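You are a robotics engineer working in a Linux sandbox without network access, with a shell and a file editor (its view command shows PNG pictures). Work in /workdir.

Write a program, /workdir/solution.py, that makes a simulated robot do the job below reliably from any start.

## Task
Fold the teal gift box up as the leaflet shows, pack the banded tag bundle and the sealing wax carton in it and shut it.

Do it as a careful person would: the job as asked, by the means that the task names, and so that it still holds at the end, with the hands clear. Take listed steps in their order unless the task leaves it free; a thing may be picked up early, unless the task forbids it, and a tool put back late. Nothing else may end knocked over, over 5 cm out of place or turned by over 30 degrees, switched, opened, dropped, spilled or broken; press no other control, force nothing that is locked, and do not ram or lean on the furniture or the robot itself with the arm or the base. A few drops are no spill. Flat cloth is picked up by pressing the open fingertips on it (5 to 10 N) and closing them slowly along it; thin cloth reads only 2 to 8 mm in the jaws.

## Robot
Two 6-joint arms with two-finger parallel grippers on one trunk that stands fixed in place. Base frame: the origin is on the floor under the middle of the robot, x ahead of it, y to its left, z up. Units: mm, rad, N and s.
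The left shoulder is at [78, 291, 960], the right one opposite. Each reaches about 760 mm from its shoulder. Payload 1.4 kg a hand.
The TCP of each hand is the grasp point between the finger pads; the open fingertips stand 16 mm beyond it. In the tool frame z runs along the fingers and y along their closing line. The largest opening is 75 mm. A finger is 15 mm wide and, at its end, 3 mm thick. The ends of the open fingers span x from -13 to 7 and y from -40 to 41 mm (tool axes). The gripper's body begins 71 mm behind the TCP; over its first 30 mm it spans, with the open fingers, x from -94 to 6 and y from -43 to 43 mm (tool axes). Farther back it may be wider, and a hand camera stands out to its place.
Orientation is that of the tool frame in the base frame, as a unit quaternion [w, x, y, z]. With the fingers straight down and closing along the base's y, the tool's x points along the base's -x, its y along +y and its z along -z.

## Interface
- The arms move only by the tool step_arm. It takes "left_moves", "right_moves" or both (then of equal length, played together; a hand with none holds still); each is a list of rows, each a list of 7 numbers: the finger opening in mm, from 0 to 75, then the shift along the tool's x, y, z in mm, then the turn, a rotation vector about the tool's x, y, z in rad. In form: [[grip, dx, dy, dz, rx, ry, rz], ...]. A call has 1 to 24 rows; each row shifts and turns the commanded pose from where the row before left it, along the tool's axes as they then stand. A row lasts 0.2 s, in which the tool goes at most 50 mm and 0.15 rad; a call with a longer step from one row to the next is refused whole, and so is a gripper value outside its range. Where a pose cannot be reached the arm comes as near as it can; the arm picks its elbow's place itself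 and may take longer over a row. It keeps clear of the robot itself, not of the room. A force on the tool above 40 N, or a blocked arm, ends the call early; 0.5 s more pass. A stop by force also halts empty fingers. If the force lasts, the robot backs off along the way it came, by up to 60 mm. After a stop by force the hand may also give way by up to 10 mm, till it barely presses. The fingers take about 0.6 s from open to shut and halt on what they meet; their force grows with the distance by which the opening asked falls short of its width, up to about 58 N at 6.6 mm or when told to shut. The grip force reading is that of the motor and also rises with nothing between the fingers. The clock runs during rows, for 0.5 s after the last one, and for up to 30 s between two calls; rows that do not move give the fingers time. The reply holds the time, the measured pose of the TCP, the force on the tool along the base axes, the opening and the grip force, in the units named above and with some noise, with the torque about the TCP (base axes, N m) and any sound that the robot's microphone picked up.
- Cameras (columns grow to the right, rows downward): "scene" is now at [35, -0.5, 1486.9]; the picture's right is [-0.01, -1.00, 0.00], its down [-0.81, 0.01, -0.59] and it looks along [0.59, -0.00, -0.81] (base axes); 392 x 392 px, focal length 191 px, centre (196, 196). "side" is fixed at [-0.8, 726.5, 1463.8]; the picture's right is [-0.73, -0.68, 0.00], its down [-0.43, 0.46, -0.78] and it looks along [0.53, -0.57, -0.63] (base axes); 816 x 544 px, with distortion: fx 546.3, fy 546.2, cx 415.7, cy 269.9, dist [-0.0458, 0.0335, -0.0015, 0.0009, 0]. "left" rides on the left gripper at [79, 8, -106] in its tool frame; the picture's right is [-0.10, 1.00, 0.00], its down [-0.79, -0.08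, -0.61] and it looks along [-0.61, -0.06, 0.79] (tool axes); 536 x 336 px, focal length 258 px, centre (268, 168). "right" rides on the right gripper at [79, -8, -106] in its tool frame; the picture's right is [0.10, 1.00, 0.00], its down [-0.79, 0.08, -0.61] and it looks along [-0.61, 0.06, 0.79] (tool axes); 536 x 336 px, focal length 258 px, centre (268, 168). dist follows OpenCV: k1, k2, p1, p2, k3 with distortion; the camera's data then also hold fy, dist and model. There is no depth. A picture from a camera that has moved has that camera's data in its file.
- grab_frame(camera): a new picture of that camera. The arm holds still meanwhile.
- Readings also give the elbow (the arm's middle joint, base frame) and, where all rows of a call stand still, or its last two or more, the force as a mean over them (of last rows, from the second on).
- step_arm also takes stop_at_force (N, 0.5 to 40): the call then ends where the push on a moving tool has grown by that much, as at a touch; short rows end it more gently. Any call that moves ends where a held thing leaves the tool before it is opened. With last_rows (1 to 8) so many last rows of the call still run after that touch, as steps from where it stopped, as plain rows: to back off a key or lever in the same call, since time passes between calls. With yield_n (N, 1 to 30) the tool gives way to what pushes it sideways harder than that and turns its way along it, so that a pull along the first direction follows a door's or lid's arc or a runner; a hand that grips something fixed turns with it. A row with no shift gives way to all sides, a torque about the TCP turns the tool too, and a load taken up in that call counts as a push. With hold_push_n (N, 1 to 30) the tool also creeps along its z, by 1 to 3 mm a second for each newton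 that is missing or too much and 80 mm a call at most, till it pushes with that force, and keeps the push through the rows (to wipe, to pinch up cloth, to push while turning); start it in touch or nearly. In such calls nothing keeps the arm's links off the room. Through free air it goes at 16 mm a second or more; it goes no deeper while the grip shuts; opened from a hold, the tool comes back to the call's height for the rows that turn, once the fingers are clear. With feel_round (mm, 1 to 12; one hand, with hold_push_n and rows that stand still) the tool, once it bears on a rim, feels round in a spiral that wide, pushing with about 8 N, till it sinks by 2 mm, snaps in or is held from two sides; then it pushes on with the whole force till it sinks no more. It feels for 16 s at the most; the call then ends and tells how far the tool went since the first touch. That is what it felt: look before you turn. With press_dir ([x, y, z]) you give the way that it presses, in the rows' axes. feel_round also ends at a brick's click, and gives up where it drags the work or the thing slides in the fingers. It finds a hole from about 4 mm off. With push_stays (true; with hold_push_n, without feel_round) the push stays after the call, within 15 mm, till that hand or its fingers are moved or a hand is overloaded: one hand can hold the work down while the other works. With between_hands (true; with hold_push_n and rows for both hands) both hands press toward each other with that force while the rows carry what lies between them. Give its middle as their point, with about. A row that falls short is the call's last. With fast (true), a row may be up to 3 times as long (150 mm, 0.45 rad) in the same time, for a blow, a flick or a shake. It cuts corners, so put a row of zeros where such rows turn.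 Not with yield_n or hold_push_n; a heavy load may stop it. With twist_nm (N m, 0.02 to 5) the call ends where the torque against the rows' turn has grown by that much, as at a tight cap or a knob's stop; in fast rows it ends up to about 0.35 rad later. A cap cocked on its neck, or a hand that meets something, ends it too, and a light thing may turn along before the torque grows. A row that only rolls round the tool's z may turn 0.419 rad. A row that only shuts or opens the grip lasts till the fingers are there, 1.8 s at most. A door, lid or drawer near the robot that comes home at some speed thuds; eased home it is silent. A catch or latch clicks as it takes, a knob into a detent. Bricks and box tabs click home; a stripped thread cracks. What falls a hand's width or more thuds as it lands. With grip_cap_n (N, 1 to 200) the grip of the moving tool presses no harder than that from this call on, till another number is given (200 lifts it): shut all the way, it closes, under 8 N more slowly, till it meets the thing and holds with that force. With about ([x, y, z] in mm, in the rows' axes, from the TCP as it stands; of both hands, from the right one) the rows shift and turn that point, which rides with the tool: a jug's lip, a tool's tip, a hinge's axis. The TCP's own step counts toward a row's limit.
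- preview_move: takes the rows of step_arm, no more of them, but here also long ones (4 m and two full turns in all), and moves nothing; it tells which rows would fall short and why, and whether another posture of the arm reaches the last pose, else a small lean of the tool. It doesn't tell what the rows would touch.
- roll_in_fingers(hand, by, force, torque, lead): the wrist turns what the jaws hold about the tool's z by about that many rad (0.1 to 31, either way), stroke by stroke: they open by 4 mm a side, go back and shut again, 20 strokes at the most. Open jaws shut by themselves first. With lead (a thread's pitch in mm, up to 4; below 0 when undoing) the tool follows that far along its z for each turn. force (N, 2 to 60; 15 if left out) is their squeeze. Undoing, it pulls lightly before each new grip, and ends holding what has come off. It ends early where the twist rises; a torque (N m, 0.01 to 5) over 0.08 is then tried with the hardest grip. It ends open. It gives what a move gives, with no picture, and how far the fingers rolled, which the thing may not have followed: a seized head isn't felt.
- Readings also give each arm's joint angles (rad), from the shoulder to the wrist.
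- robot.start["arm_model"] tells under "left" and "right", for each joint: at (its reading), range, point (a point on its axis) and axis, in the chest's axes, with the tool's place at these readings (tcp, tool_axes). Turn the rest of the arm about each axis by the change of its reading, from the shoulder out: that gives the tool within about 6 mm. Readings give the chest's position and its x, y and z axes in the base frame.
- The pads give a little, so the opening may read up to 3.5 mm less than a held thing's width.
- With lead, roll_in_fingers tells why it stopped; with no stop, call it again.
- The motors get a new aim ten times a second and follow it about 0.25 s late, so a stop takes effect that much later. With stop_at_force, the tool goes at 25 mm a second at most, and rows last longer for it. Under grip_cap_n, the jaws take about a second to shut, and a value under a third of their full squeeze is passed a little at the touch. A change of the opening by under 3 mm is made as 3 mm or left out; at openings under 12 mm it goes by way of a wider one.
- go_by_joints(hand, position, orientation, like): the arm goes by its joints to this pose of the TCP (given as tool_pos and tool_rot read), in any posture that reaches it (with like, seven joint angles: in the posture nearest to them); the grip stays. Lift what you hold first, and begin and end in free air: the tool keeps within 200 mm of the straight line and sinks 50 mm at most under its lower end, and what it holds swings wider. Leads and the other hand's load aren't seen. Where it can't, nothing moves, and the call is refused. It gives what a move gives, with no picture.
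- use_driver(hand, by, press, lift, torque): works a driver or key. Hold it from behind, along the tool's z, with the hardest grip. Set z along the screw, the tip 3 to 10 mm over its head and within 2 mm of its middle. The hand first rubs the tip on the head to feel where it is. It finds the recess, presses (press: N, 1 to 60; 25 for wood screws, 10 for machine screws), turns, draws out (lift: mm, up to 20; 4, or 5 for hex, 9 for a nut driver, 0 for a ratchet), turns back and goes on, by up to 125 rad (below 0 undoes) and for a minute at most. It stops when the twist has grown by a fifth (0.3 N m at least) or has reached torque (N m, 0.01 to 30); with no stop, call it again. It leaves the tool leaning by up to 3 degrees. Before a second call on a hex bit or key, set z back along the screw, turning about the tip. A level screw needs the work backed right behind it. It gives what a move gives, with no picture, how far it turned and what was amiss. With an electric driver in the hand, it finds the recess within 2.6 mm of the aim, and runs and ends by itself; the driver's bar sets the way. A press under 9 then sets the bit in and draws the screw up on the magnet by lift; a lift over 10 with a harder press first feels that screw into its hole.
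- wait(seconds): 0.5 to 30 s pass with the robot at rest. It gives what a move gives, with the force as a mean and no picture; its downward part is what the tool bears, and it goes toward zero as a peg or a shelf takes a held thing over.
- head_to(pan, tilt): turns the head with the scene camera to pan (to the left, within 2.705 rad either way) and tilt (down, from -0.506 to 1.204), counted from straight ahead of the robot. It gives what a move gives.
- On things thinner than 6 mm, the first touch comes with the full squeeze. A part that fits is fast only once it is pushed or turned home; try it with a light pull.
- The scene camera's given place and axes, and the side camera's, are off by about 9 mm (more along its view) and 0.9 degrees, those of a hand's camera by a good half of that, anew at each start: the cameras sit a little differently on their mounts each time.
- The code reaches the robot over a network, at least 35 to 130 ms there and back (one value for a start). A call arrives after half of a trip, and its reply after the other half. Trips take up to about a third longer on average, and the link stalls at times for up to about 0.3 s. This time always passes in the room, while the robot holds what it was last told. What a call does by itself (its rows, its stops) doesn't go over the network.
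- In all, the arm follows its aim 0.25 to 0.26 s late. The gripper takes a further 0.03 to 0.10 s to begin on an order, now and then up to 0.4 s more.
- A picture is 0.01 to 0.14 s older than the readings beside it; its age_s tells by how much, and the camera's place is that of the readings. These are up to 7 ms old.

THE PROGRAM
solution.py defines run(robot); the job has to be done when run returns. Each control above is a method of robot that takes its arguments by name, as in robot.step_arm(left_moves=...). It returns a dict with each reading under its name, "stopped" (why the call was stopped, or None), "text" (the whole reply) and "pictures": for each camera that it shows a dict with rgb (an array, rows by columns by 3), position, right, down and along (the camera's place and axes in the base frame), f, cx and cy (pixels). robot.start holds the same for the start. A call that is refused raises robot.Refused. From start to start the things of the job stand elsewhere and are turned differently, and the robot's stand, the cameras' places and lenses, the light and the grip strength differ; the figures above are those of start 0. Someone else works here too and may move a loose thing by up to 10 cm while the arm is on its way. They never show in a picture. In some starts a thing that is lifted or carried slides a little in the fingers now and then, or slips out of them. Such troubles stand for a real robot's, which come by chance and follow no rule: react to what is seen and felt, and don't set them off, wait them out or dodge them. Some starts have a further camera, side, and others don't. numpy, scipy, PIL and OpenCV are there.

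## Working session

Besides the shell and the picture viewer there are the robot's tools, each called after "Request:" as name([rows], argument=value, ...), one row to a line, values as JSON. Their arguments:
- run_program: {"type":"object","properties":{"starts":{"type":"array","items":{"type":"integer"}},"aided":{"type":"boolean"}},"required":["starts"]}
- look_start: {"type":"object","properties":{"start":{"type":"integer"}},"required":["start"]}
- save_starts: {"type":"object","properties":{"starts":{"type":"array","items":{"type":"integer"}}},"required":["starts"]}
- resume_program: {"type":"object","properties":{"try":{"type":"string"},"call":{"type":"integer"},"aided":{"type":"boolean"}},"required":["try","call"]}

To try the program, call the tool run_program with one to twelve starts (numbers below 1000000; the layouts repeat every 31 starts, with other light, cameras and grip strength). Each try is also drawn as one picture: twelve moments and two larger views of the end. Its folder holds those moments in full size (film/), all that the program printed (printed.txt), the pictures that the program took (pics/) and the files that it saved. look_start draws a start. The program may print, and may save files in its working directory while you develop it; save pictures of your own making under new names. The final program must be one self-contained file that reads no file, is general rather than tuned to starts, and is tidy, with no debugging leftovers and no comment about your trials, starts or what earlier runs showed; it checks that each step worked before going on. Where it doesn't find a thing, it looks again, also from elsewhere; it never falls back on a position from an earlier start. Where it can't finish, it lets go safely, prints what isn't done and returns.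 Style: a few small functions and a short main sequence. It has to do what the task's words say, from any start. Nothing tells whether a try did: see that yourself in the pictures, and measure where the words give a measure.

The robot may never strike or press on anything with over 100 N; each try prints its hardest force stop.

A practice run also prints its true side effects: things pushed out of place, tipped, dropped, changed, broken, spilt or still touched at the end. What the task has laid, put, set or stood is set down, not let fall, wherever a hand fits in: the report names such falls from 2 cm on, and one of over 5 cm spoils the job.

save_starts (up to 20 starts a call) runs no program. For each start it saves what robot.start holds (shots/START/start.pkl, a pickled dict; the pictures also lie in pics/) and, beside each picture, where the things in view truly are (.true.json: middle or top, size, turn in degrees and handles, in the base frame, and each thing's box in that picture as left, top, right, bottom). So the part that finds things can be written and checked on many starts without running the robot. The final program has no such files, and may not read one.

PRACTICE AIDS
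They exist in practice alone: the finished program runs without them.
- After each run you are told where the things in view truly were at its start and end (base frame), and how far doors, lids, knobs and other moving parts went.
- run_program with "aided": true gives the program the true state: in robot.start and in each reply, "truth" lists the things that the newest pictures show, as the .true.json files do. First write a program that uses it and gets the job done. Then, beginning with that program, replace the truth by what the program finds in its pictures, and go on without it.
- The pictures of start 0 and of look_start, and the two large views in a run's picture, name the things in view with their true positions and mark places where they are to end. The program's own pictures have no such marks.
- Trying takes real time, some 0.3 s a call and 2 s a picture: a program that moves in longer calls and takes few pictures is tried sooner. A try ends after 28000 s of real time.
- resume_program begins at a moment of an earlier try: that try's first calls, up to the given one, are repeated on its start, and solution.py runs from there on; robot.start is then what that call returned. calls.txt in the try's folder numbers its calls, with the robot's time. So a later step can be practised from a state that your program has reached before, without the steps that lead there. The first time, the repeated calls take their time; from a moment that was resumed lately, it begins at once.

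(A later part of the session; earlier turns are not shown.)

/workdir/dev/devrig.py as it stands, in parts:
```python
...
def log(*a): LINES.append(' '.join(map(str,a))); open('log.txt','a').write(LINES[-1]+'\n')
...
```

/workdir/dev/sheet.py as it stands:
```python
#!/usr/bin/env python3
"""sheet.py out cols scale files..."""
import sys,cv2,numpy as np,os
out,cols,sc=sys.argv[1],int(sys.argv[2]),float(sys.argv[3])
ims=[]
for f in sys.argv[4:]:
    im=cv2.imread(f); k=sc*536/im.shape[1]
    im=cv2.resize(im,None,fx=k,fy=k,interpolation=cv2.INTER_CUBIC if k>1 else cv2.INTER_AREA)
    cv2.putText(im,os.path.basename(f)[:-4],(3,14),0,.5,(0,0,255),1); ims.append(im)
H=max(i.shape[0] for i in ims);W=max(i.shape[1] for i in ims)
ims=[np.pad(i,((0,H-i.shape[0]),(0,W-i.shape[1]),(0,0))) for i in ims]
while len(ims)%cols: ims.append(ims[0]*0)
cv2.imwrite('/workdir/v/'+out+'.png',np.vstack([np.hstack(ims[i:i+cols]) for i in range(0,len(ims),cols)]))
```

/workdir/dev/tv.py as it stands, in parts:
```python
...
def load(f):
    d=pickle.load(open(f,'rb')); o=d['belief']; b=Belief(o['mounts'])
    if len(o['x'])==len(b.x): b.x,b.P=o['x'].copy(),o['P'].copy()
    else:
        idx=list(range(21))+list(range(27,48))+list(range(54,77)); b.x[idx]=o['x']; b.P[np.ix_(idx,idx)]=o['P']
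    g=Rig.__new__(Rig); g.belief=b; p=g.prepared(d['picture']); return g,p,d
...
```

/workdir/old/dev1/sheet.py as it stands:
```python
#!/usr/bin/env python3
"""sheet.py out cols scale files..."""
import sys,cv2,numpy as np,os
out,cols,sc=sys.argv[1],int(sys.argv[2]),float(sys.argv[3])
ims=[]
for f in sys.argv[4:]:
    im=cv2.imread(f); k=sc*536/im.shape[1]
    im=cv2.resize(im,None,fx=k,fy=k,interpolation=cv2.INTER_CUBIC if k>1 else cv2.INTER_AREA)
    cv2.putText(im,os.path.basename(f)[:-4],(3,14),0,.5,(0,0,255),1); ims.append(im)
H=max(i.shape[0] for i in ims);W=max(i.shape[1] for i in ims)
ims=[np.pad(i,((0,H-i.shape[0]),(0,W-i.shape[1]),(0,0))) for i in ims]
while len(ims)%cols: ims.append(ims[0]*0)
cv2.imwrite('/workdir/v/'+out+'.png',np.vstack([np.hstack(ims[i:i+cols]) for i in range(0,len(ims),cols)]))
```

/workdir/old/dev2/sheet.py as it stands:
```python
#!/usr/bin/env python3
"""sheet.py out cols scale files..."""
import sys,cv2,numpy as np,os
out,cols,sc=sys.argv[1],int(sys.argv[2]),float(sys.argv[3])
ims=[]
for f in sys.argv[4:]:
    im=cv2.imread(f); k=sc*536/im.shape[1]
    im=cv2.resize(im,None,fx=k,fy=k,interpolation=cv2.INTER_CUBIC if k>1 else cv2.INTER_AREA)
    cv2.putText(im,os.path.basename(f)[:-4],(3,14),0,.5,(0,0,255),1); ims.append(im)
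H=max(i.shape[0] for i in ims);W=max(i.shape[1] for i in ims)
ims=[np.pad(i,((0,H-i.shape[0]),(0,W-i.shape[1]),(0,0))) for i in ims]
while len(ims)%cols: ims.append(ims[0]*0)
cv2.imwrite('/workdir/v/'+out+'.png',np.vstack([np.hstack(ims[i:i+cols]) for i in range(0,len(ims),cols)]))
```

```bash
cd /workdir; ls runs/050_start5/d*.jpg | tr '\n' ' '; python3 dev/sheet.py a 4 1.1 runs/050_start5/d25*.jpg runs/050_start5/d28*.jpg runs/050_start5/d31*.jpg runs/050_start5/d34*.jpg;  sed -n '/== raise_front/,$p' runs/050_start6/log.txt | cut -c1-150 | grep -v "look r"; tail -12 runs/050_start23/log.txt | cut -c1-170
```

```text
runs/050_start5/d174_r_squeeze.jpg runs/050_start5/d188_l_squeeze.jpg runs/050_start5/d201_r_squeeze.jpg runs/050_start5/d214_r_squeeze.jpg runs/050_start5/d228_l_squeeze.jpg runs/050_start5/d287_r_push.jpg runs/050_start5/d289_r_roll.jpg runs/050_start5/d317_r_push.jpg runs/050_start5/d319_r_roll.jpg runs/050_start5/d339_r_push.jpg runs/050_start5/d341_r_roll.jpg runs/050_start5/d343_r_pinch.jpg runs/050_start5/d345_r_wiggle.jpg runs/050_start5/d374_r_push.jpg runs/050_start5/d376_r_roll.jpg == raise_front
  > front_move r al0 pi20 fl0 s0.09 c0.04 pair0.09
  > press_move l sp1 ro80 le20 to-35 s0.12 c0.01 pair0.00
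292 547s   l above+down+hold e[-5 4 -3] g0/41   
294 550s   r above+land e[4 2 -0] g74/0   
295 551s   r wedge e[8 -8 0] g75/2  h[-1 1 -0] bundle[407 -108 764 147] carton[347 -189 764 140]
296 552s   r last e[8 -11 -7] g75/2 F3.7 h[-1 1 -0] 
297 553s   r last e[8 -12 -7] g75/2 F6.8 h[-2 1 0] front=11 top=6 inner=79 box[325 182 -12]
298 554s   r last e[18 39 33] g75/0 F10.5 h[-3 -0 -0] front=-0 top=4
299 555s   r last e[18 33 28] g75/0 F9.4 h[-3 1 -0] inner=75
300 556s   r last e[16 26 17] g75/0 F8.9 h[-3 1 -0] 
301 557s   r last e[14 21 7] g75/0 F8.3 h[-3 1 -0] 
302 558s   r last e[11 15 4] g75/0 F5.8 h[-2 1 -0] 
303 559s   r last e[11 15 4] g75/0 F5.1 h[-2 2 -0] 
304 562s   r last+free e[3 0 -1] g75/0  h[-1 3 -0] top=2 inner=61
  > front_move r al0 pi20 fl0 s0.09 c0.04 pair0.10
  > press_move l sp1 ro80 le20 to-35 s0.13 c0.01 pair0.00
309 569s   l above+down+hold e[-5 5 -3] g0/41   
311 572s   r above+land e[1 -0 1] g74/0   inner=75
312 574s   r wedge e[7 -9 0] g75/0  h[-1 0 -0] top=4 bundle[409 -102 764 144] carton[345 -179 764 137]
313 574s   r last e[7 -11 -6] g75/1 F3.7 h[-2 1 0] 
314 575s   r last e[7 -9 -4] g75/1 F6.8 h[-2 1 0] top=9 inner=103
315 576s   r last e[16 35 32] g75/0 F9.8 h[-3 -0 -0] top=4 inner=76
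316 577s   r last e[17 31 28] g75/0 F8.7 h[-4 -0 -0] 
317 578s   r last e[15 24 15] g75/0 F8.1 h[-2 0 0] 
318 579s   r last e[13 19 7] g75/0 F7.5 h[-2 1 0] 
319 580s   r last e[11 16 5] g75/0 F5.2 h[-2 1 0] 
320 581s   r last e[11 16 5] g75/0 F5.1 h[-2 1 0] 
321 584s   r last+free e[4 0 -1] g75/0  h[-1 3 0] top=2 inner=60
  > front_move r al0 pi20 fl0 s0.09 c0.04 pair0.10
  > press_move l sp1 ro80 le20 to-35 s0.13 c0.01 pair0.00
326 591s   l above+down+hold e[-5 5 -3] g0/40   
328 595s   r above+land e[2 1 0] g74/0   inner=75
329 596s   r wedge e[6 -9 1] g75/1  h[-1 -1 -0] top=5 inner=82 box[325 186 -11] bundle[412 -96 764 142] carton[347 -172 764 135]
330 597s   r last e[6 -11 -5] g75/1 F3.7 h[-1 0 -0] 
331 598s   r last e[5 11 11] g75/1 F6.7 h[-2 0 0] front=7 top=11 inner=121
332 599s   r last e[11 21 19] g75/0 F5.7 h[-2 0 0] front=1 top=5 inner=76
333 600s   r last e[10 17 14] g75/0 F4.6 h[-2 1 -0] 
334 601s   r last e[9 13 10] g75/0 F4.0 h[-2 1 -0] 
335 602s   r last e[10 14 5] g75/0 F5.1 h[-2 0 -0] 
336 604s   r last+free e[3 -1 -0] g75/0  h[-1 2 -0] top=2 inner=61
  > front_move r al0 pi20 fl0 s0.09 c0.04 pair0.10
  > press_move l sp1 ro80 le20 to-35 s0.13 c0.01 pair0.00
341 612s   l above+down+hold e[-6 6 -3] g0/40   
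343 614s   r above+land e[4 23 45] g74/0   inner=99
344 616s   r wedge e[6 19 22] g75/0  h[-1 -1 0] nfe=74 top=10 inner=134
345 617s   r last e[6 14 16] g75/0 F3.7 h[-1 -1 0] nfe=72 inner=131
346 618s   r last e[6 7 8] g75/1 F2.1 h[-1 -1 -0] inner=124
347 618s   r last e[6 2 2] g75/0 F1.8 h[-1 -1 -0] front=3
348 620s   r last e[4 7 5] g75/0 F2.6 h[-1 -1 -0] front=-0 top=6 inner=99
349 620s   r last e[8 10 8] g75/0 F3.4 h[-1 -1 0] inner=77
350 622s   r last e[10 14 6] g75/0 F5.1 h[-1 -1 0] 
351 624s   r last+free e[2 -0 -2] g75/0  h[-0 1 -0] top=2 inner=62
353 626s TROUBLE the front wall does not come up 
393 740s MARK straighten box[461 131 -43]
396 745s look r 36/122 BAD d[0 0 0] E[23 -40 6] W nfe:75/79 inner:57/72 top:22/9 far:74/82 | 
397 745s look r 53/113 BAD d[0 0 0] E[23 -40 6] W nfe:75/79 inner:57/72 top:22/9 far:74/82 | 
400 757s look s 267/294 d[1 -5 -1]   | 
403 762s look r 127/135 d[-0 -1 1]  W nfe:75/79 inner:59/72 top:22/9 | 
   UNREACHABLE left -0.13 [0.10 0.84 1.22 1.54 1.27 -2.19]
   !404 left hand out of reach: row 5 (row 5: joint 6 at its end (1 is at the shoulder); short by 11.0 mm and 0.
   UNREACHABLE left -0.13 [0.10 0.84 1.22 1.54 1.27 -2.19]
   !405 left hand out of reach: row 1 (row 1: joint 6 at its end (1 is at the shoulder); short by 29.0 mm and 0.
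   UNREACHABLE left -0.13 [0.10 0.84 1.22 1.54 1.27 -2.19]
   !406 left hand out of reach: row 1 (row 1: joint 6 at its end (1 is at the shoulder); short by 28.0 mm and 0.
406 767s TROUBLE the left arm cannot get through [ WARN:0@0.019] global loadsave.cpp:275 findDecoder imread_('runs/050_start5/d25*.jpg'): can't open/read file: check file path/integrity
Traceback (most recent call last):
  File "/workdir/dev/sheet.py", line 7, in <module>
    im=cv2.imread(f); k=sc*536/im.shape[1]
                               ^^^^^^^^
AttributeError: 'NoneType' object has no attribute 'shape'
```

View /workdir/v/a.png

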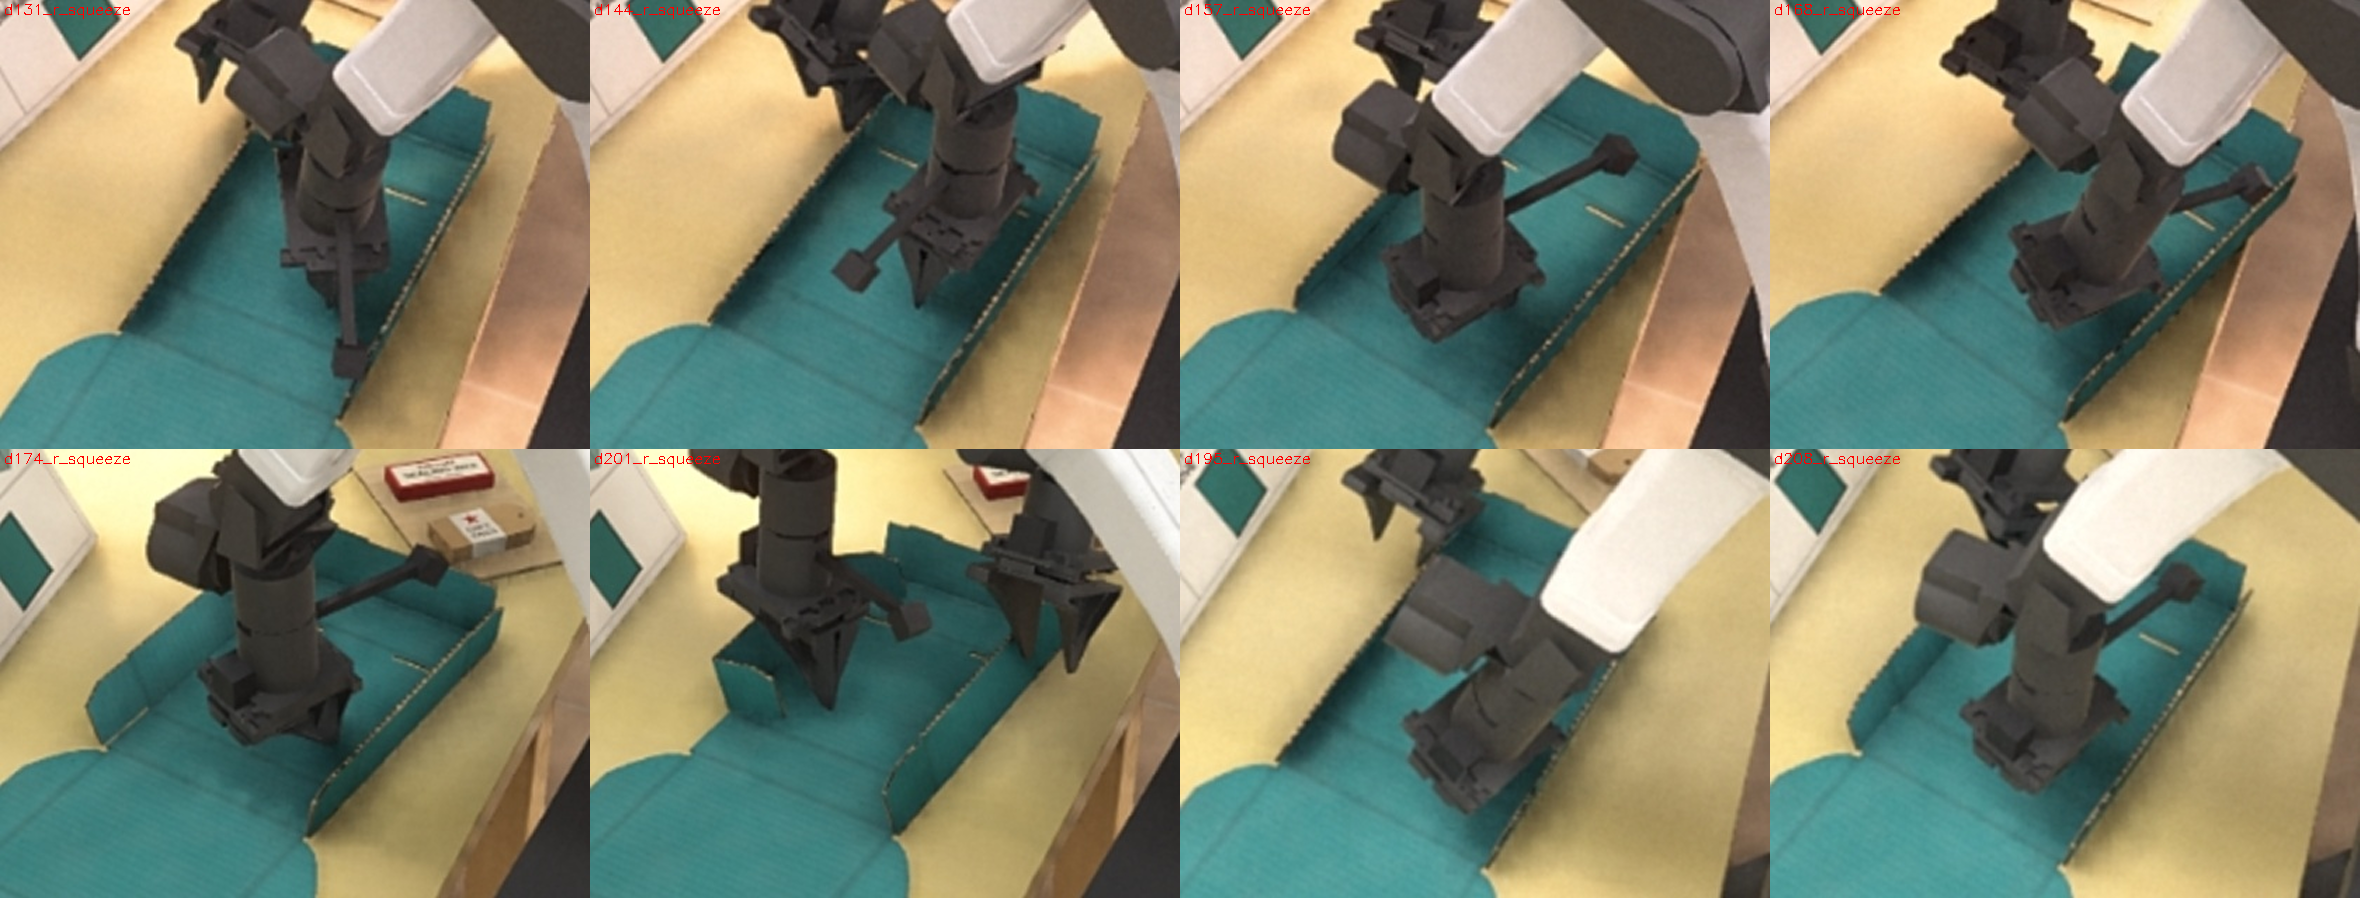

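```bash
cd /workdir; python3 dev/sheet.py a 3 1.0 runs/050_start5/d28*.jpg runs/050_start5/d317*.jpg runs/050_start5/d319*.jpg runs/050_start5/d339*.jpg runs/050_start5/d341*.jpg; sed -n '/== raise_front/,$p' runs/050_start23/log.txt | cut -c1-150 | grep -v "look r" | head -70
```

```text
== raise_front
  > front_move r al0 pi0 fl0 s0.12 c0.00 pair0.10
  > press_move l sp1 ro40 le20 to-35 s0.10 c0.01 pair0.00
303 572s   l above+down+hold e[-3 -2 -5] g0/40   
305 574s   r above+land e[2 -3 -2] g75/0   
306 576s   r wedge e[1 -6 1] g75/0  h[-0 -3 -0] 
307 577s   r last e[1 -10 -5] g75/0 F3.7 h[0 -3 -0] front=2
308 578s   r last e[3 -5 -3] g75/0 F6.0 h[-1 1 0] top=9 front=16 box[515 53 -31]
309 579s   r last e[4 -4 2] g75/0 F8.3 h[-1 1 1] front=33 near=81
310 580s   r last e[7 30 32] g75/0 F10.5 h[-2 1 1] nfe=78 inner=79 top=11 front=56 near=75 ffe=78
311 581s   r last e[13 30 31] g75/0 F9.9 h[-2 1 0] nfe=71 inner=72 top=9 front=31 ffe=76
312 582s   r last e[10 22 19] g75/0 F9.3 h[-2 1 0] inner=77 front=27
313 583s   r last e[10 20 17] g75/0 F7.3 h[-1 2 0] front=25
314 584s   r last e[9 18 16] g75/0 F5.6 h[-2 2 -0] front=23
315 585s   r last e[9 18 15] g75/0 F5.1 h[-1 3 0] 
316 588s   r last+free e[2 -1 -2] g75/0  h[-1 4 -0] inner=57 top=6 front=14
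318 589s MARK raise_front 
== lock_front
== roll_over
  > front_move r al-12 pi-10 fl0 s0.10 c0.03 pair0.09
  > pinch_move l si-1 al55 pi20 fl1 s0.09 c0.04 pair0.00
== straighten
  > pinch_move r si1 al0 pi0 fl1 s-0.88 c0.00 pair-0.88
   UNREACHABLE right -0.14 [0.54 1.34 0.23 1.09 1.56 -0.47]
   !322 right hand out of reac: row 1 (row 1: the arm is stretched; short by 3.0 mm and 0.035 rad)
326 610s look s 210/266 d[-11 -1 -1] E[-8 -5 -2]  | 
  > pinch_move r si1 al0 pi30 fl1 s-0.62 c0.06 pair-0.62
   UNREACHABLE right -0.06 [0.49 1.27 0.38 0.96 1.30 -0.44]
   UNREACHABLE right -0.14 [0.50 1.34 0.23 1.04 1.30 -0.43]
331 619s   r above+down e[-10 -31 -36] g40/0   
332 620s   r grip e[-5 -22 -26] g10/1   far=83
333 621s   r hold e[-5 -24 -27] g2/51   far=88
   UNREACHABLE right -0.14 [0.50 1.34 0.23 1.04 1.30 -0.43]
334 622s MARK straighten far=82
340 634s   l above+down e[-0 -3 6] g40/0   
341 635s   l grip e[-0 -3 4] g6/1   near=81
342 637s   l hold e[1 -1 1] g2/34   front=10 near=89
345 641s   r above+near+push e[-4 5 2] g75/0  h[-0 -5 -0] nfe=90 top=9 front=90 ffe=92 far=77 box[511 76 -30]
347 646s   r roll e[-6 15 21] g33/26  h[1 -3 -0] inner=103 top=7 far=80
350 653s MARK roll_over 
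== roll_over
  > front_move r al-12 pi-10 fl0 s0.08 c0.03 pair0.09
  > pinch_move l si-1 al55 pi20 fl1 s0.10 c0.04 pair0.00
== straighten
  > pinch_move r si1 al0 pi0 fl1 s-0.88 c0.00 pair-0.88
   UNREACHABLE right -0.13 [0.58 1.34 0.23 1.10 1.56 -0.44]
358 674s look s 234/249 d[-2 -12 3] E[-6 -3 -1] W near:76/82 | 
  > pinch_move r si1 al0 pi30 fl1 s0.05 c0.06 pair0.05
362 680s   r above+down e[-3 -28 -25] g40/0   
363 682s   r grip e[-2 -26 -24] g2/50   ffe=85 far=89
364 683s   r hold e[-4 -27 -25] g2/34   
365 685s MARK straighten ffe=77 far=82
371 697s look s 243/259 d[-9 -1 0]   | 
376 708s   l above+down e[2 -4 3] g40/0   
377 709s   l grip e[1 -3 4] g5/4   nfe=80 box[501 58 -34]
378 710s   l hold e[2 -2 1] g2/33   nfe=86 near=89
381 714s   r above+near+push e[-6 3 3] g75/0  h[-1 -6 0] nfe=90 inner=68 front=90 ffe=101 box[504 60 -32]
383 719s   r roll e[-10 15 29] g33/27  h[0 -3 -0] nfe=115 inner=86 top=3 far=78 box[506 61 -30]
386 725s MARK roll_over 
== roll_over
  > front_move r al0 pi0 fl0 s0.12 c0.00 pair0.10
  > pinch_move l si-1 al55 pi20 fl1 s0.10 c0.04 pair0.00
== straighten
  > pinch_move r si1 al0 pi30 fl1 s-0.58 c0.06 pair-0.58
   UNREACHABLE right -0.06 [0.48 1.27 0.38 0.97 1.28 -0.49]
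391 738s   r above+down e[-12 -38 -55] g40/0   ffe=82 far=85 box[467 125 -41]
392 739s   r grip e[-6 -23 -27] g16/0   ffe=79 far=82
393 740s MARK straighten box[461 131 -43]
400 757s look s 267/294 d[1 -5 -1]   | 
   UNREACHABLE left -0.13 [0.10 0.84 1.22 1.54 1.27 -2.19]
```

View /workdir/v/a.png

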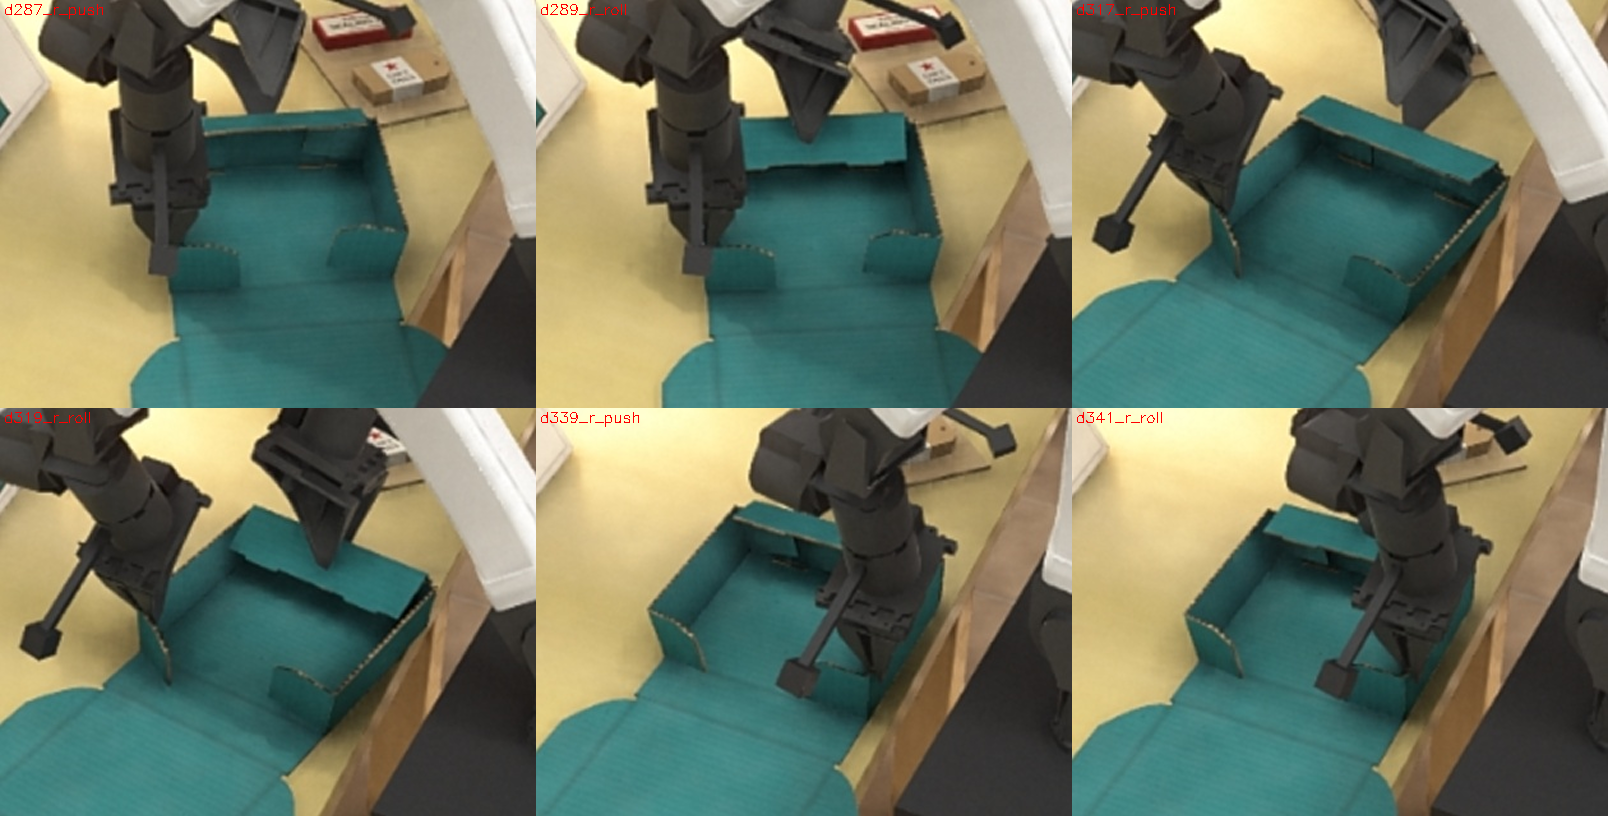

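```bash
cd /workdir; grep -n -A16 "== fold far" runs/050_start12/log.txt | head -40 | cut -c1-120; python3 - <<'E'
import pickle,numpy as np
np.set_printoptions(precision=2,suppress=True,linewidth=200)
L=pickle.load(open('runs/050_start12/log.pkl','rb'))
for n,name,kw,r,a in L:
    if 71<=n<=86 and name=='step_arm':
        print(n,len(kw['left_moves']),np.array(kw['left_moves']).sum(0)[1:],'F',r['left_wrist_force'],'T',r['left_wrist_torque'],'w',r['left_gripper_width'],r['left_gripper_force'],np.round(r['left_joint angles'],3))
E
```

```text
55:== fold far
56-  > fold_move l al0 pi0 fl1 le0 s0.13 c0.00 pair0.13
57-68 115s look l 145/153 d[0 -4 1] E[0 7 1] W top:13/70 inner:66/5 | 
58-69 119s   l above+land e[-1 4 -4] g74/0 o0.93  
59-70 120s   l level e[-1 4 -5] g75/0 o-0.07  
60-71 121s   l level e[-1 5 -5] g74/0 o0.91  
61-72 122s   l level e[-1 4 -5] g75/0 o-0.05  
62-73 123s   l level e[0 5 -5] g74/0 o0.94  
63-74 124s   l level e[-0 4 -5] g75/0 o-0.06  
64-75 126s   l grip e[-1 3 -5] g65/12   
65-77 132s   l fold+free e[-2 1 0] g74/0   
66-78 132s look l 140/147 d[1 -1 1] E[0 8 1] W top:13/70 inner:66/5 | 
67-  > fold_move l al0 pi0 fl1 le0 s0.13 c0.00 pair0.13
68-79 136s   l above+land e[-0 3 -4] g74/0 o0.94  
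69-80 137s   l level e[-0 3 -5] g74/0 o-0.04  
70-81 138s   l level e[0 3 -5] g74/0 o0.93  
71-82 139s   l level e[0 3 -5] g74/0 o-0.02  
--
201:== fold far
202-  > fold_move l al0 pi0 fl1 le0 s0.14 c0.00 pair0.14
203-214 382s look l 77/81 d[-0 -0 -0] E[-2 6 1] W top:13/64 inner:66/4 | 
204-215 385s   l above+land e[11 4 -3] g75/0   
205-217 394s   l fold+more+free e[5 4 -3] g75/0   
206-218 394s look l 80/84 d[-0 -0 -0] E[-2 6 1] W top:13/64 inner:66/4 | 
207-  > fold_move l al0 pi0 fl1 le0 s0.14 c0.00 pair0.14
208-219 397s   l above+land e[9 6 -4] g74/0   
209-221 406s   l fold+more+free e[4 3 -5] g75/0   
210-222 406s look l 79/83 d[-1 -0 -0] E[-3 6 1] W top:13/64 inner:66/4 | 
211-222 406s MARK fold 
212-  > pinch_move l si-1 al0 pi0 fl0 s0.14 c0.00 pair0.00
213-222 406s SHIFT [390 297 -26] -> [420 177 -8] 
214-226 428s look l 73/78 d[0 0 0] E[-3 7 1] W top:13/64 inner:66/4 | 
215-227 429s   l above+down e[7 4 -10] g40/0   
216-228 432s   l grip e[7 4 -11] g2/35   near=81 box[396 290 -26]
217-229 433s   l hold e[7 4 -11] g2/34   
71 2 [ 1.4  -1.8   5.6  -0.02  0.01  0.  ] F [-5.0, -0.6, 21.6] T [-0.03, -0.67, 0.12] w 74.0 0.1 [0.07 1.05 0.   1.11 1.02 1.58 1.81]
72 2 [-1.5   2.1  -5.7   0.02 -0.01 -0.  ] F [1.8, -0.6, 20.2] T [-0.25, 0.8, -0.13] w 74.8 0.1 [0.07 1.02 0.   1.17 0.97 1.58 1.81]
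73 2 [ 1.4  -1.8   5.6  -0.02  0.01  0.  ] F [-9.4, -0.3, 20.6] T [-0.1, -0.7, 0.14] w 74.0 0.0 [0.07 1.05 0.   1.11 1.02 1.58 1.81]
74 2 [-1.5   2.3  -5.7   0.02 -0.01 -0.  ] F [-0.3, 0.0, 20.2] T [-0.28, 0.82, -0.13] w 74.8 0.0 [0.07 1.02 0.   1.18 0.97 1.58 1.81]
75 6 [ 1.    6.9  -0.6  -0.01  0.    0.  ] F [4.7, 0.4, 20.0] T [-0.09, 0.82, -0.22] w 65.2 12.4 [0.07 1.   0.   1.2  0.96 1.58 1.82]
76 23 [ 17.4  -69.6  -47.3    0.4    0.1   -0.09] F [-7.8, 1.3, 0.5] T [0.02, -0.1, 0.03] w 74.4 0.1 [0.1  0.63 0.   1.67 0.55 1.64 1.85]
77 2 [  0.1   -6.3  -16.9   -0.2   -0.01   0.  ] F [-8.7, -0.6, -0.9] T [0.05, -0.02, 0.01] w 74.4 0.0 [0.09 0.76 0.   1.33 0.96 1.59 1.84]
79 12 [-24.4    8.2  143.9   -0.19  -0.15  -0.  ] F [-9.4, -0.2, 20.0] T [-0.04, -0.67, 0.0] w 74.0 0.0 [0.07 1.04 0.   1.13 1.01 1.57 1.81]
80 2 [-1.3   4.2   0.8   0.01 -0.01  0.  ] F [-2.4, 0.1, 19.7] T [-0.27, 0.76, -0.09] w 74.4 0.0 [0.07 1.02 0.   1.17 0.98 1.58 1.81]
81 2 [ 1.4  -1.8   5.6  -0.02  0.01  0.  ] F [-8.3, -0.5, 21.9] T [-0.02, -0.72, 0.11] w 74.0 0.1 [0.07 1.04 0.   1.13 1.01 1.58 1.81]
82 2 [-1.5   2.3  -5.7   0.02 -0.01 -0.  ] F [-2.5, -0.3, 19.6] T [-0.13, 0.75, -0.06] w 74.4 0.2 [0.07 1.01 0.   1.18 0.96 1.58 1.81]
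83 2 [ 1.5  -1.9   5.6  -0.02  0.01  0.  ] F [-6.3, -0.1, 21.4] T [0.01, -0.79, 0.13] w 74.0 0.0 [0.07 1.04 0.   1.13 1.   1.58 1.81]
84 2 [-1.5   2.6  -5.8   0.02 -0.01 -0.  ] F [2.7, -0.3, 20.0] T [-0.2, 0.89, -0.12] w 74.4 0.0 [0.07 1.01 0.   1.18 0.96 1.58 1.82]
85 6 [ 1.1   7.   -0.6  -0.01  0.    0.  ] F [0.5, 0.1, 18.8] T [-0.22, 0.62, -0.11] w 64.4 11.6 [0.08 1.   0.   1.21 0.95 1.58 1.82]
86 23 [ 17.4  -70.   -47.3    0.4    0.11  -0.09] F [-8.4, 0.1, 0.6] T [0.02, -0.1, 0.11] w 74.8 0.0 [0.1  0.63 0.   1.68 0.54 1.64 1.85]
```

```bash
cd /workdir; cat src/a_geo.py
```

```text
"""Fold the teal mailer box, pack the tag bundle and the wax carton in it, and shut it.

Lengths are in mm, angles in degrees unless they are joint angles or rotation vectors.
The box's frame lies on the table under the middle of its base: u (x) runs from the near
side to the far side, v (y) from the front wall to the lid, z up.
"""
from contextlib import suppress
from functools import lru_cache
from itertools import product

import cv2
import numpy as np
from numpy.linalg import inv, norm
from scipy.ndimage import binary_opening, distance_transform_edt, gaussian_filter, map_coordinates, maximum_filter

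LEFT, RIGHT = 'left', 'right'
HANDS = (LEFT, RIGHT)
OTHER = {LEFT: RIGHT, RIGHT: LEFT}
TABLE = 750.


class Trouble(Exception):
    """A step that could not be done."""


# ---------------------------------------------------------------- geometry

def vec(*a):
    return np.array(a, float)


def rot(v):
    return cv2.Rodrigues(np.array(v, float))[0]


def rotvec(R):
    return cv2.Rodrigues(np.ascontiguousarray(R))[0].ravel()


def sin(a):
    return np.sin(np.radians(a))


def cos(a):
    return np.cos(np.radians(a))


def spin(angles, axis):
    """Turns by any array of angles (rad) about one axis."""
    K, a = np.cross(np.eye(3), axis), np.asarray(angles)[..., None, None]
    return np.eye(3) + np.sin(a) * K + (1 - np.cos(a)) * (K @ K)


def pose(p=(0, 0, 0), R=np.eye(3)):
    T = np.zeros((*R.shape[:-2], 4, 4))
    T[..., :3, :3], T[..., :3, 3], T[..., 3, 3] = R, p, 1
    return T


def nudge(six):
    return pose(six[:3], rot(six[3:]))


def flat_pose(x, y, yaw, z=TABLE):
    return pose(np.stack(np.broadcast_arrays(x, y, z), -1), spin(np.radians(yaw), (0, 0, 1)))


def apply(T, points):
    points = np.asarray(points, float)
    if points.ndim == 1:
        return T[..., :3, :3] @ points + T[..., :3, 3]
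    return points @ T[..., :3, :3].swapaxes(-1, -2) + T[..., None, :3, 3]


def leaning(lean, toward):
    """The turn that swings downward fingers by `lean` toward the heading `toward`."""
    return rot(np.radians(lean) * vec(sin(toward), -cos(toward), 0))


def hand_axes(closing, lean=0, toward=0, pitch=0):
    """Fingers down with the tool's y along the heading `closing`, pitched about that line, then leant."""
    down = rot((0, 0, np.radians(closing - 90))) @ np.diag([-1., 1, -1])
    return leaning(lean, toward) @ down @ rot((0, np.radians(pitch), 0))


# ---------------------------------------------------------------- the arms

TIP = 16.
FINGERTIPS = (0, 0, TIP)
STICTION = vec(4, 10, 8, 6, 6, 5) / 1000        # rad by which each joint trails its aim
STIFFNESS = vec(80, 80, 80, 10, 10, 10)         # N m per rad
LOW = vec(-2.583, -1.536, .035, -1.536, .035, -2.059)
HIGH = vec(3.019, 2.059, 3.054, 1.536, 3.107, 2.059)
SIDE = {LEFT: 1, RIGHT: -1}
SHOULDER = {h: vec(60, 300 * SIDE[h], 960) for h in HANDS}
LINKS = np.array([(20, 0, 0), (0, 0, 264), (-60, 0, 245), (0, 0, 73.9), (0, 0, 0), (44, 0, 166.4)])


def chain(hand, q):
    """The place and axis of each joint, and the tool's pose. Like all that follows, it takes many postures at once."""
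    axes = np.array([(0, 0, -SIDE[hand]), (0, 1, 0), (0, 1, 0), (0, 1, 0), (-SIDE[hand], 0, 0), (0, 0, -SIDE[hand])], float)
    p, R, places, lines = SHOULDER[hand] + 0 * q[..., :3], np.eye(3), [], []
    for j, (axis, link) in enumerate(zip(axes, LINKS)):
        R = R @ spin(q[..., j] - np.pi / 2 * (j == 4), axis)
        places.append(p)
        lines.append(R @ axis)
        p = p + R @ link
    return np.stack(places, -2), np.stack(lines, -2), pose(p, R)


def forward(hand, q):
    return chain(hand, q)[2]


def backward(hand, T):
    """The joint angles for a pose of the tool."""
    wx, wy, wz = np.moveaxis(apply(T, -LINKS[5]) - SHOULDER[hand], -1, 0)
    heading = np.arctan2(wy, wx)
    M = np.moveaxis(spin(-heading, (0, 0, 1)) @ T[..., :3, :3], (-2, -1), (0, 1))
    pitch = np.arctan2(M[0, 2], M[2, 2]) % (2 * np.pi)
    x, z = np.hypot(wx, wy) - 20 - 73.9 * np.sin(pitch), wz - 73.9 * np.cos(pitch)
    upper, fore = 264, np.hypot(60, 245)
    bend = np.arccos(np.clip((x * x + z * z - upper ** 2 - fore ** 2) / (2 * upper * fore), -1, 1))
    shoulder = np.arctan2(x, z) - np.arctan2(fore * np.sin(bend), upper + fore * np.cos(bend))
    elbow = bend + np.arctan2(60, 245)
    return np.stack([-SIDE[hand] * heading, shoulder, elbow, pitch - shoulder - elbow,
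                     np.pi / 2 + SIDE[hand] * np.arcsin(np.clip(M[1, 2], -1, 1)), -SIDE[hand] * np.arctan2(M[1, 0], M[1, 1])], -1)


def joint_room(q):
    """How far (rad) the joints are from their stops and the arm from being stretched out."""
    return np.minimum(np.minimum(q - LOW, HIGH - q).min(-1), (q[..., 2] - .5) / 2)


def turned(T, vectors):
    return (T[..., :3, :3] @ np.asarray(vectors, float)[..., None])[..., 0]


def pushing(hand, q, point, force):
    """The joint angles to ask for so that a point of the tool, staying where it is at q, pushes with that force."""
    places, lines, T = chain(hand, q)
    levers = (turned(T, point) + T[..., :3, 3])[..., None, :] - places
    return q + (np.cross(lines, levers) * force[..., None, :]).sum(-1) / 1000 / STIFFNESS


def weight_torques(hand, q):
    """Roughly what the arm's weight asks of its joints (N m)."""
    places, lines, T = chain(hand, q)
    middles = np.stack([(places[..., 1, :] + places[..., 2, :]) / 2, (places[..., 2, :] + places[..., 3, :]) / 2,
                        places[..., 4, :], apply(T, (-44, 0, -71))], -2)
    borne = np.triu(np.tile(vec(1.2, 1, .5, .7) * .00981, (3, 1)))
    return -np.cross(lines[..., 1:4, :], borne @ middles - borne.sum(1)[:, None] * places[..., 1:4, :])[..., 2]


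@lru_cache(None)
def hand_balls(opening, coarse=False):
    """Balls (x, y, z, radius) in the tool's frame that fill the hand and its camera."""
    balls = [(x, y, -86, 17) for x in (-79, -56, -33, -10) for y in (-28, 0, 28)] + [(x, y, -79, 8) for x in (-86, -2) for y in (-35, 35)]
    balls += [(-44, 0, z, 33) for z in (-115, -140, -166)] + [(x, 0, -115, 9) for x in range(0, 80, 15)] + [(88, 0, -117, 22)]
    slices = ((14, -7, 3), (8, -12, 4), (0, -18, 5), (-10, -25, 7), (-22, -33, 10), (-35, -42, 16), (-48, -52, 20), (-62, -60, 20))
    for z, rear, thick in slices[::2] if coarse else slices:
        r = thick / 2 + .5
        for x, side in product(np.linspace(rear + r, 7.5 - r, 2 if coarse else max(2, int((7 - rear) / max(thick, 6)) + 1)), (-1, 1)):
            balls.append((x, side * (opening + thick) / 2, z, r))
    return np.array(balls, float)


def with_radii(points, radii):
    return np.concatenate([points, np.broadcast_to(radii, points.shape[:-1])[..., None]], -1)


def moved(T, balls):
    return with_radii(apply(T, balls[:, :3]), balls[:, 3])


def arm_balls(hand, q, opening, coarse=True):
    """Balls in the base frame that fill the whole arm: 7 for the upper arm, 9 for forearm and wrist, then the hand."""
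    places, lines, T = chain(hand, q)
    _, shoulder, elbow, wrist, yaw, _ = np.moveaxis(places, -2, 0)
    along, across = (wrist - elbow) / np.hypot(60, 245), lines[..., 2, :]
    bent = elbow + 36 * along + 50 * np.cross(along, across)
    links = [a + (b - a) * t for a, b in ((shoulder, elbow), (bent, wrist)) for t in np.linspace(0, 1, 7)]
    links = np.stack([*links, wrist, yaw + 40 * np.cross(yaw - wrist, across) / 73.9], -2)
    return np.concatenate([with_radii(links, [37] * 14 + [42, 36]), moved(T, hand_balls(round(opening), coarse))], -2)


def gap(a, b):
    """The least distance between two sets of balls."""
    squares = (a[..., :3] ** 2).sum(-1)[..., None] + (b[..., :3] ** 2).sum(-1)[..., None, :] - 2 * a[..., :3] @ b[..., :3].swapaxes(-1, -2)
    return (np.sqrt(abs(squares)) - a[..., :, None, 3] - b[..., None, :, 3]).min((-1, -2))


def body_room(hand, balls):
    """By how much an arm keeps more than the needed distance from the robot's platform and from itself."""
    x, y, z, r = np.moveaxis(balls[..., 14:, :], -1, 0)
    platform = norm(np.maximum([x - 156, abs(y) - 412, abs(z - 826) - 34], 0), axis=0) - r
    foot, hand_part = np.array([(*SHOULDER[hand][:2], z, 45) for z in (880, 920, 960)]), balls[..., 16:, :]
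    return np.minimum(platform.min(-1) - 22, np.minimum(gap(hand_part, balls[..., :7, :]), gap(hand_part, foot)) - 20)
```

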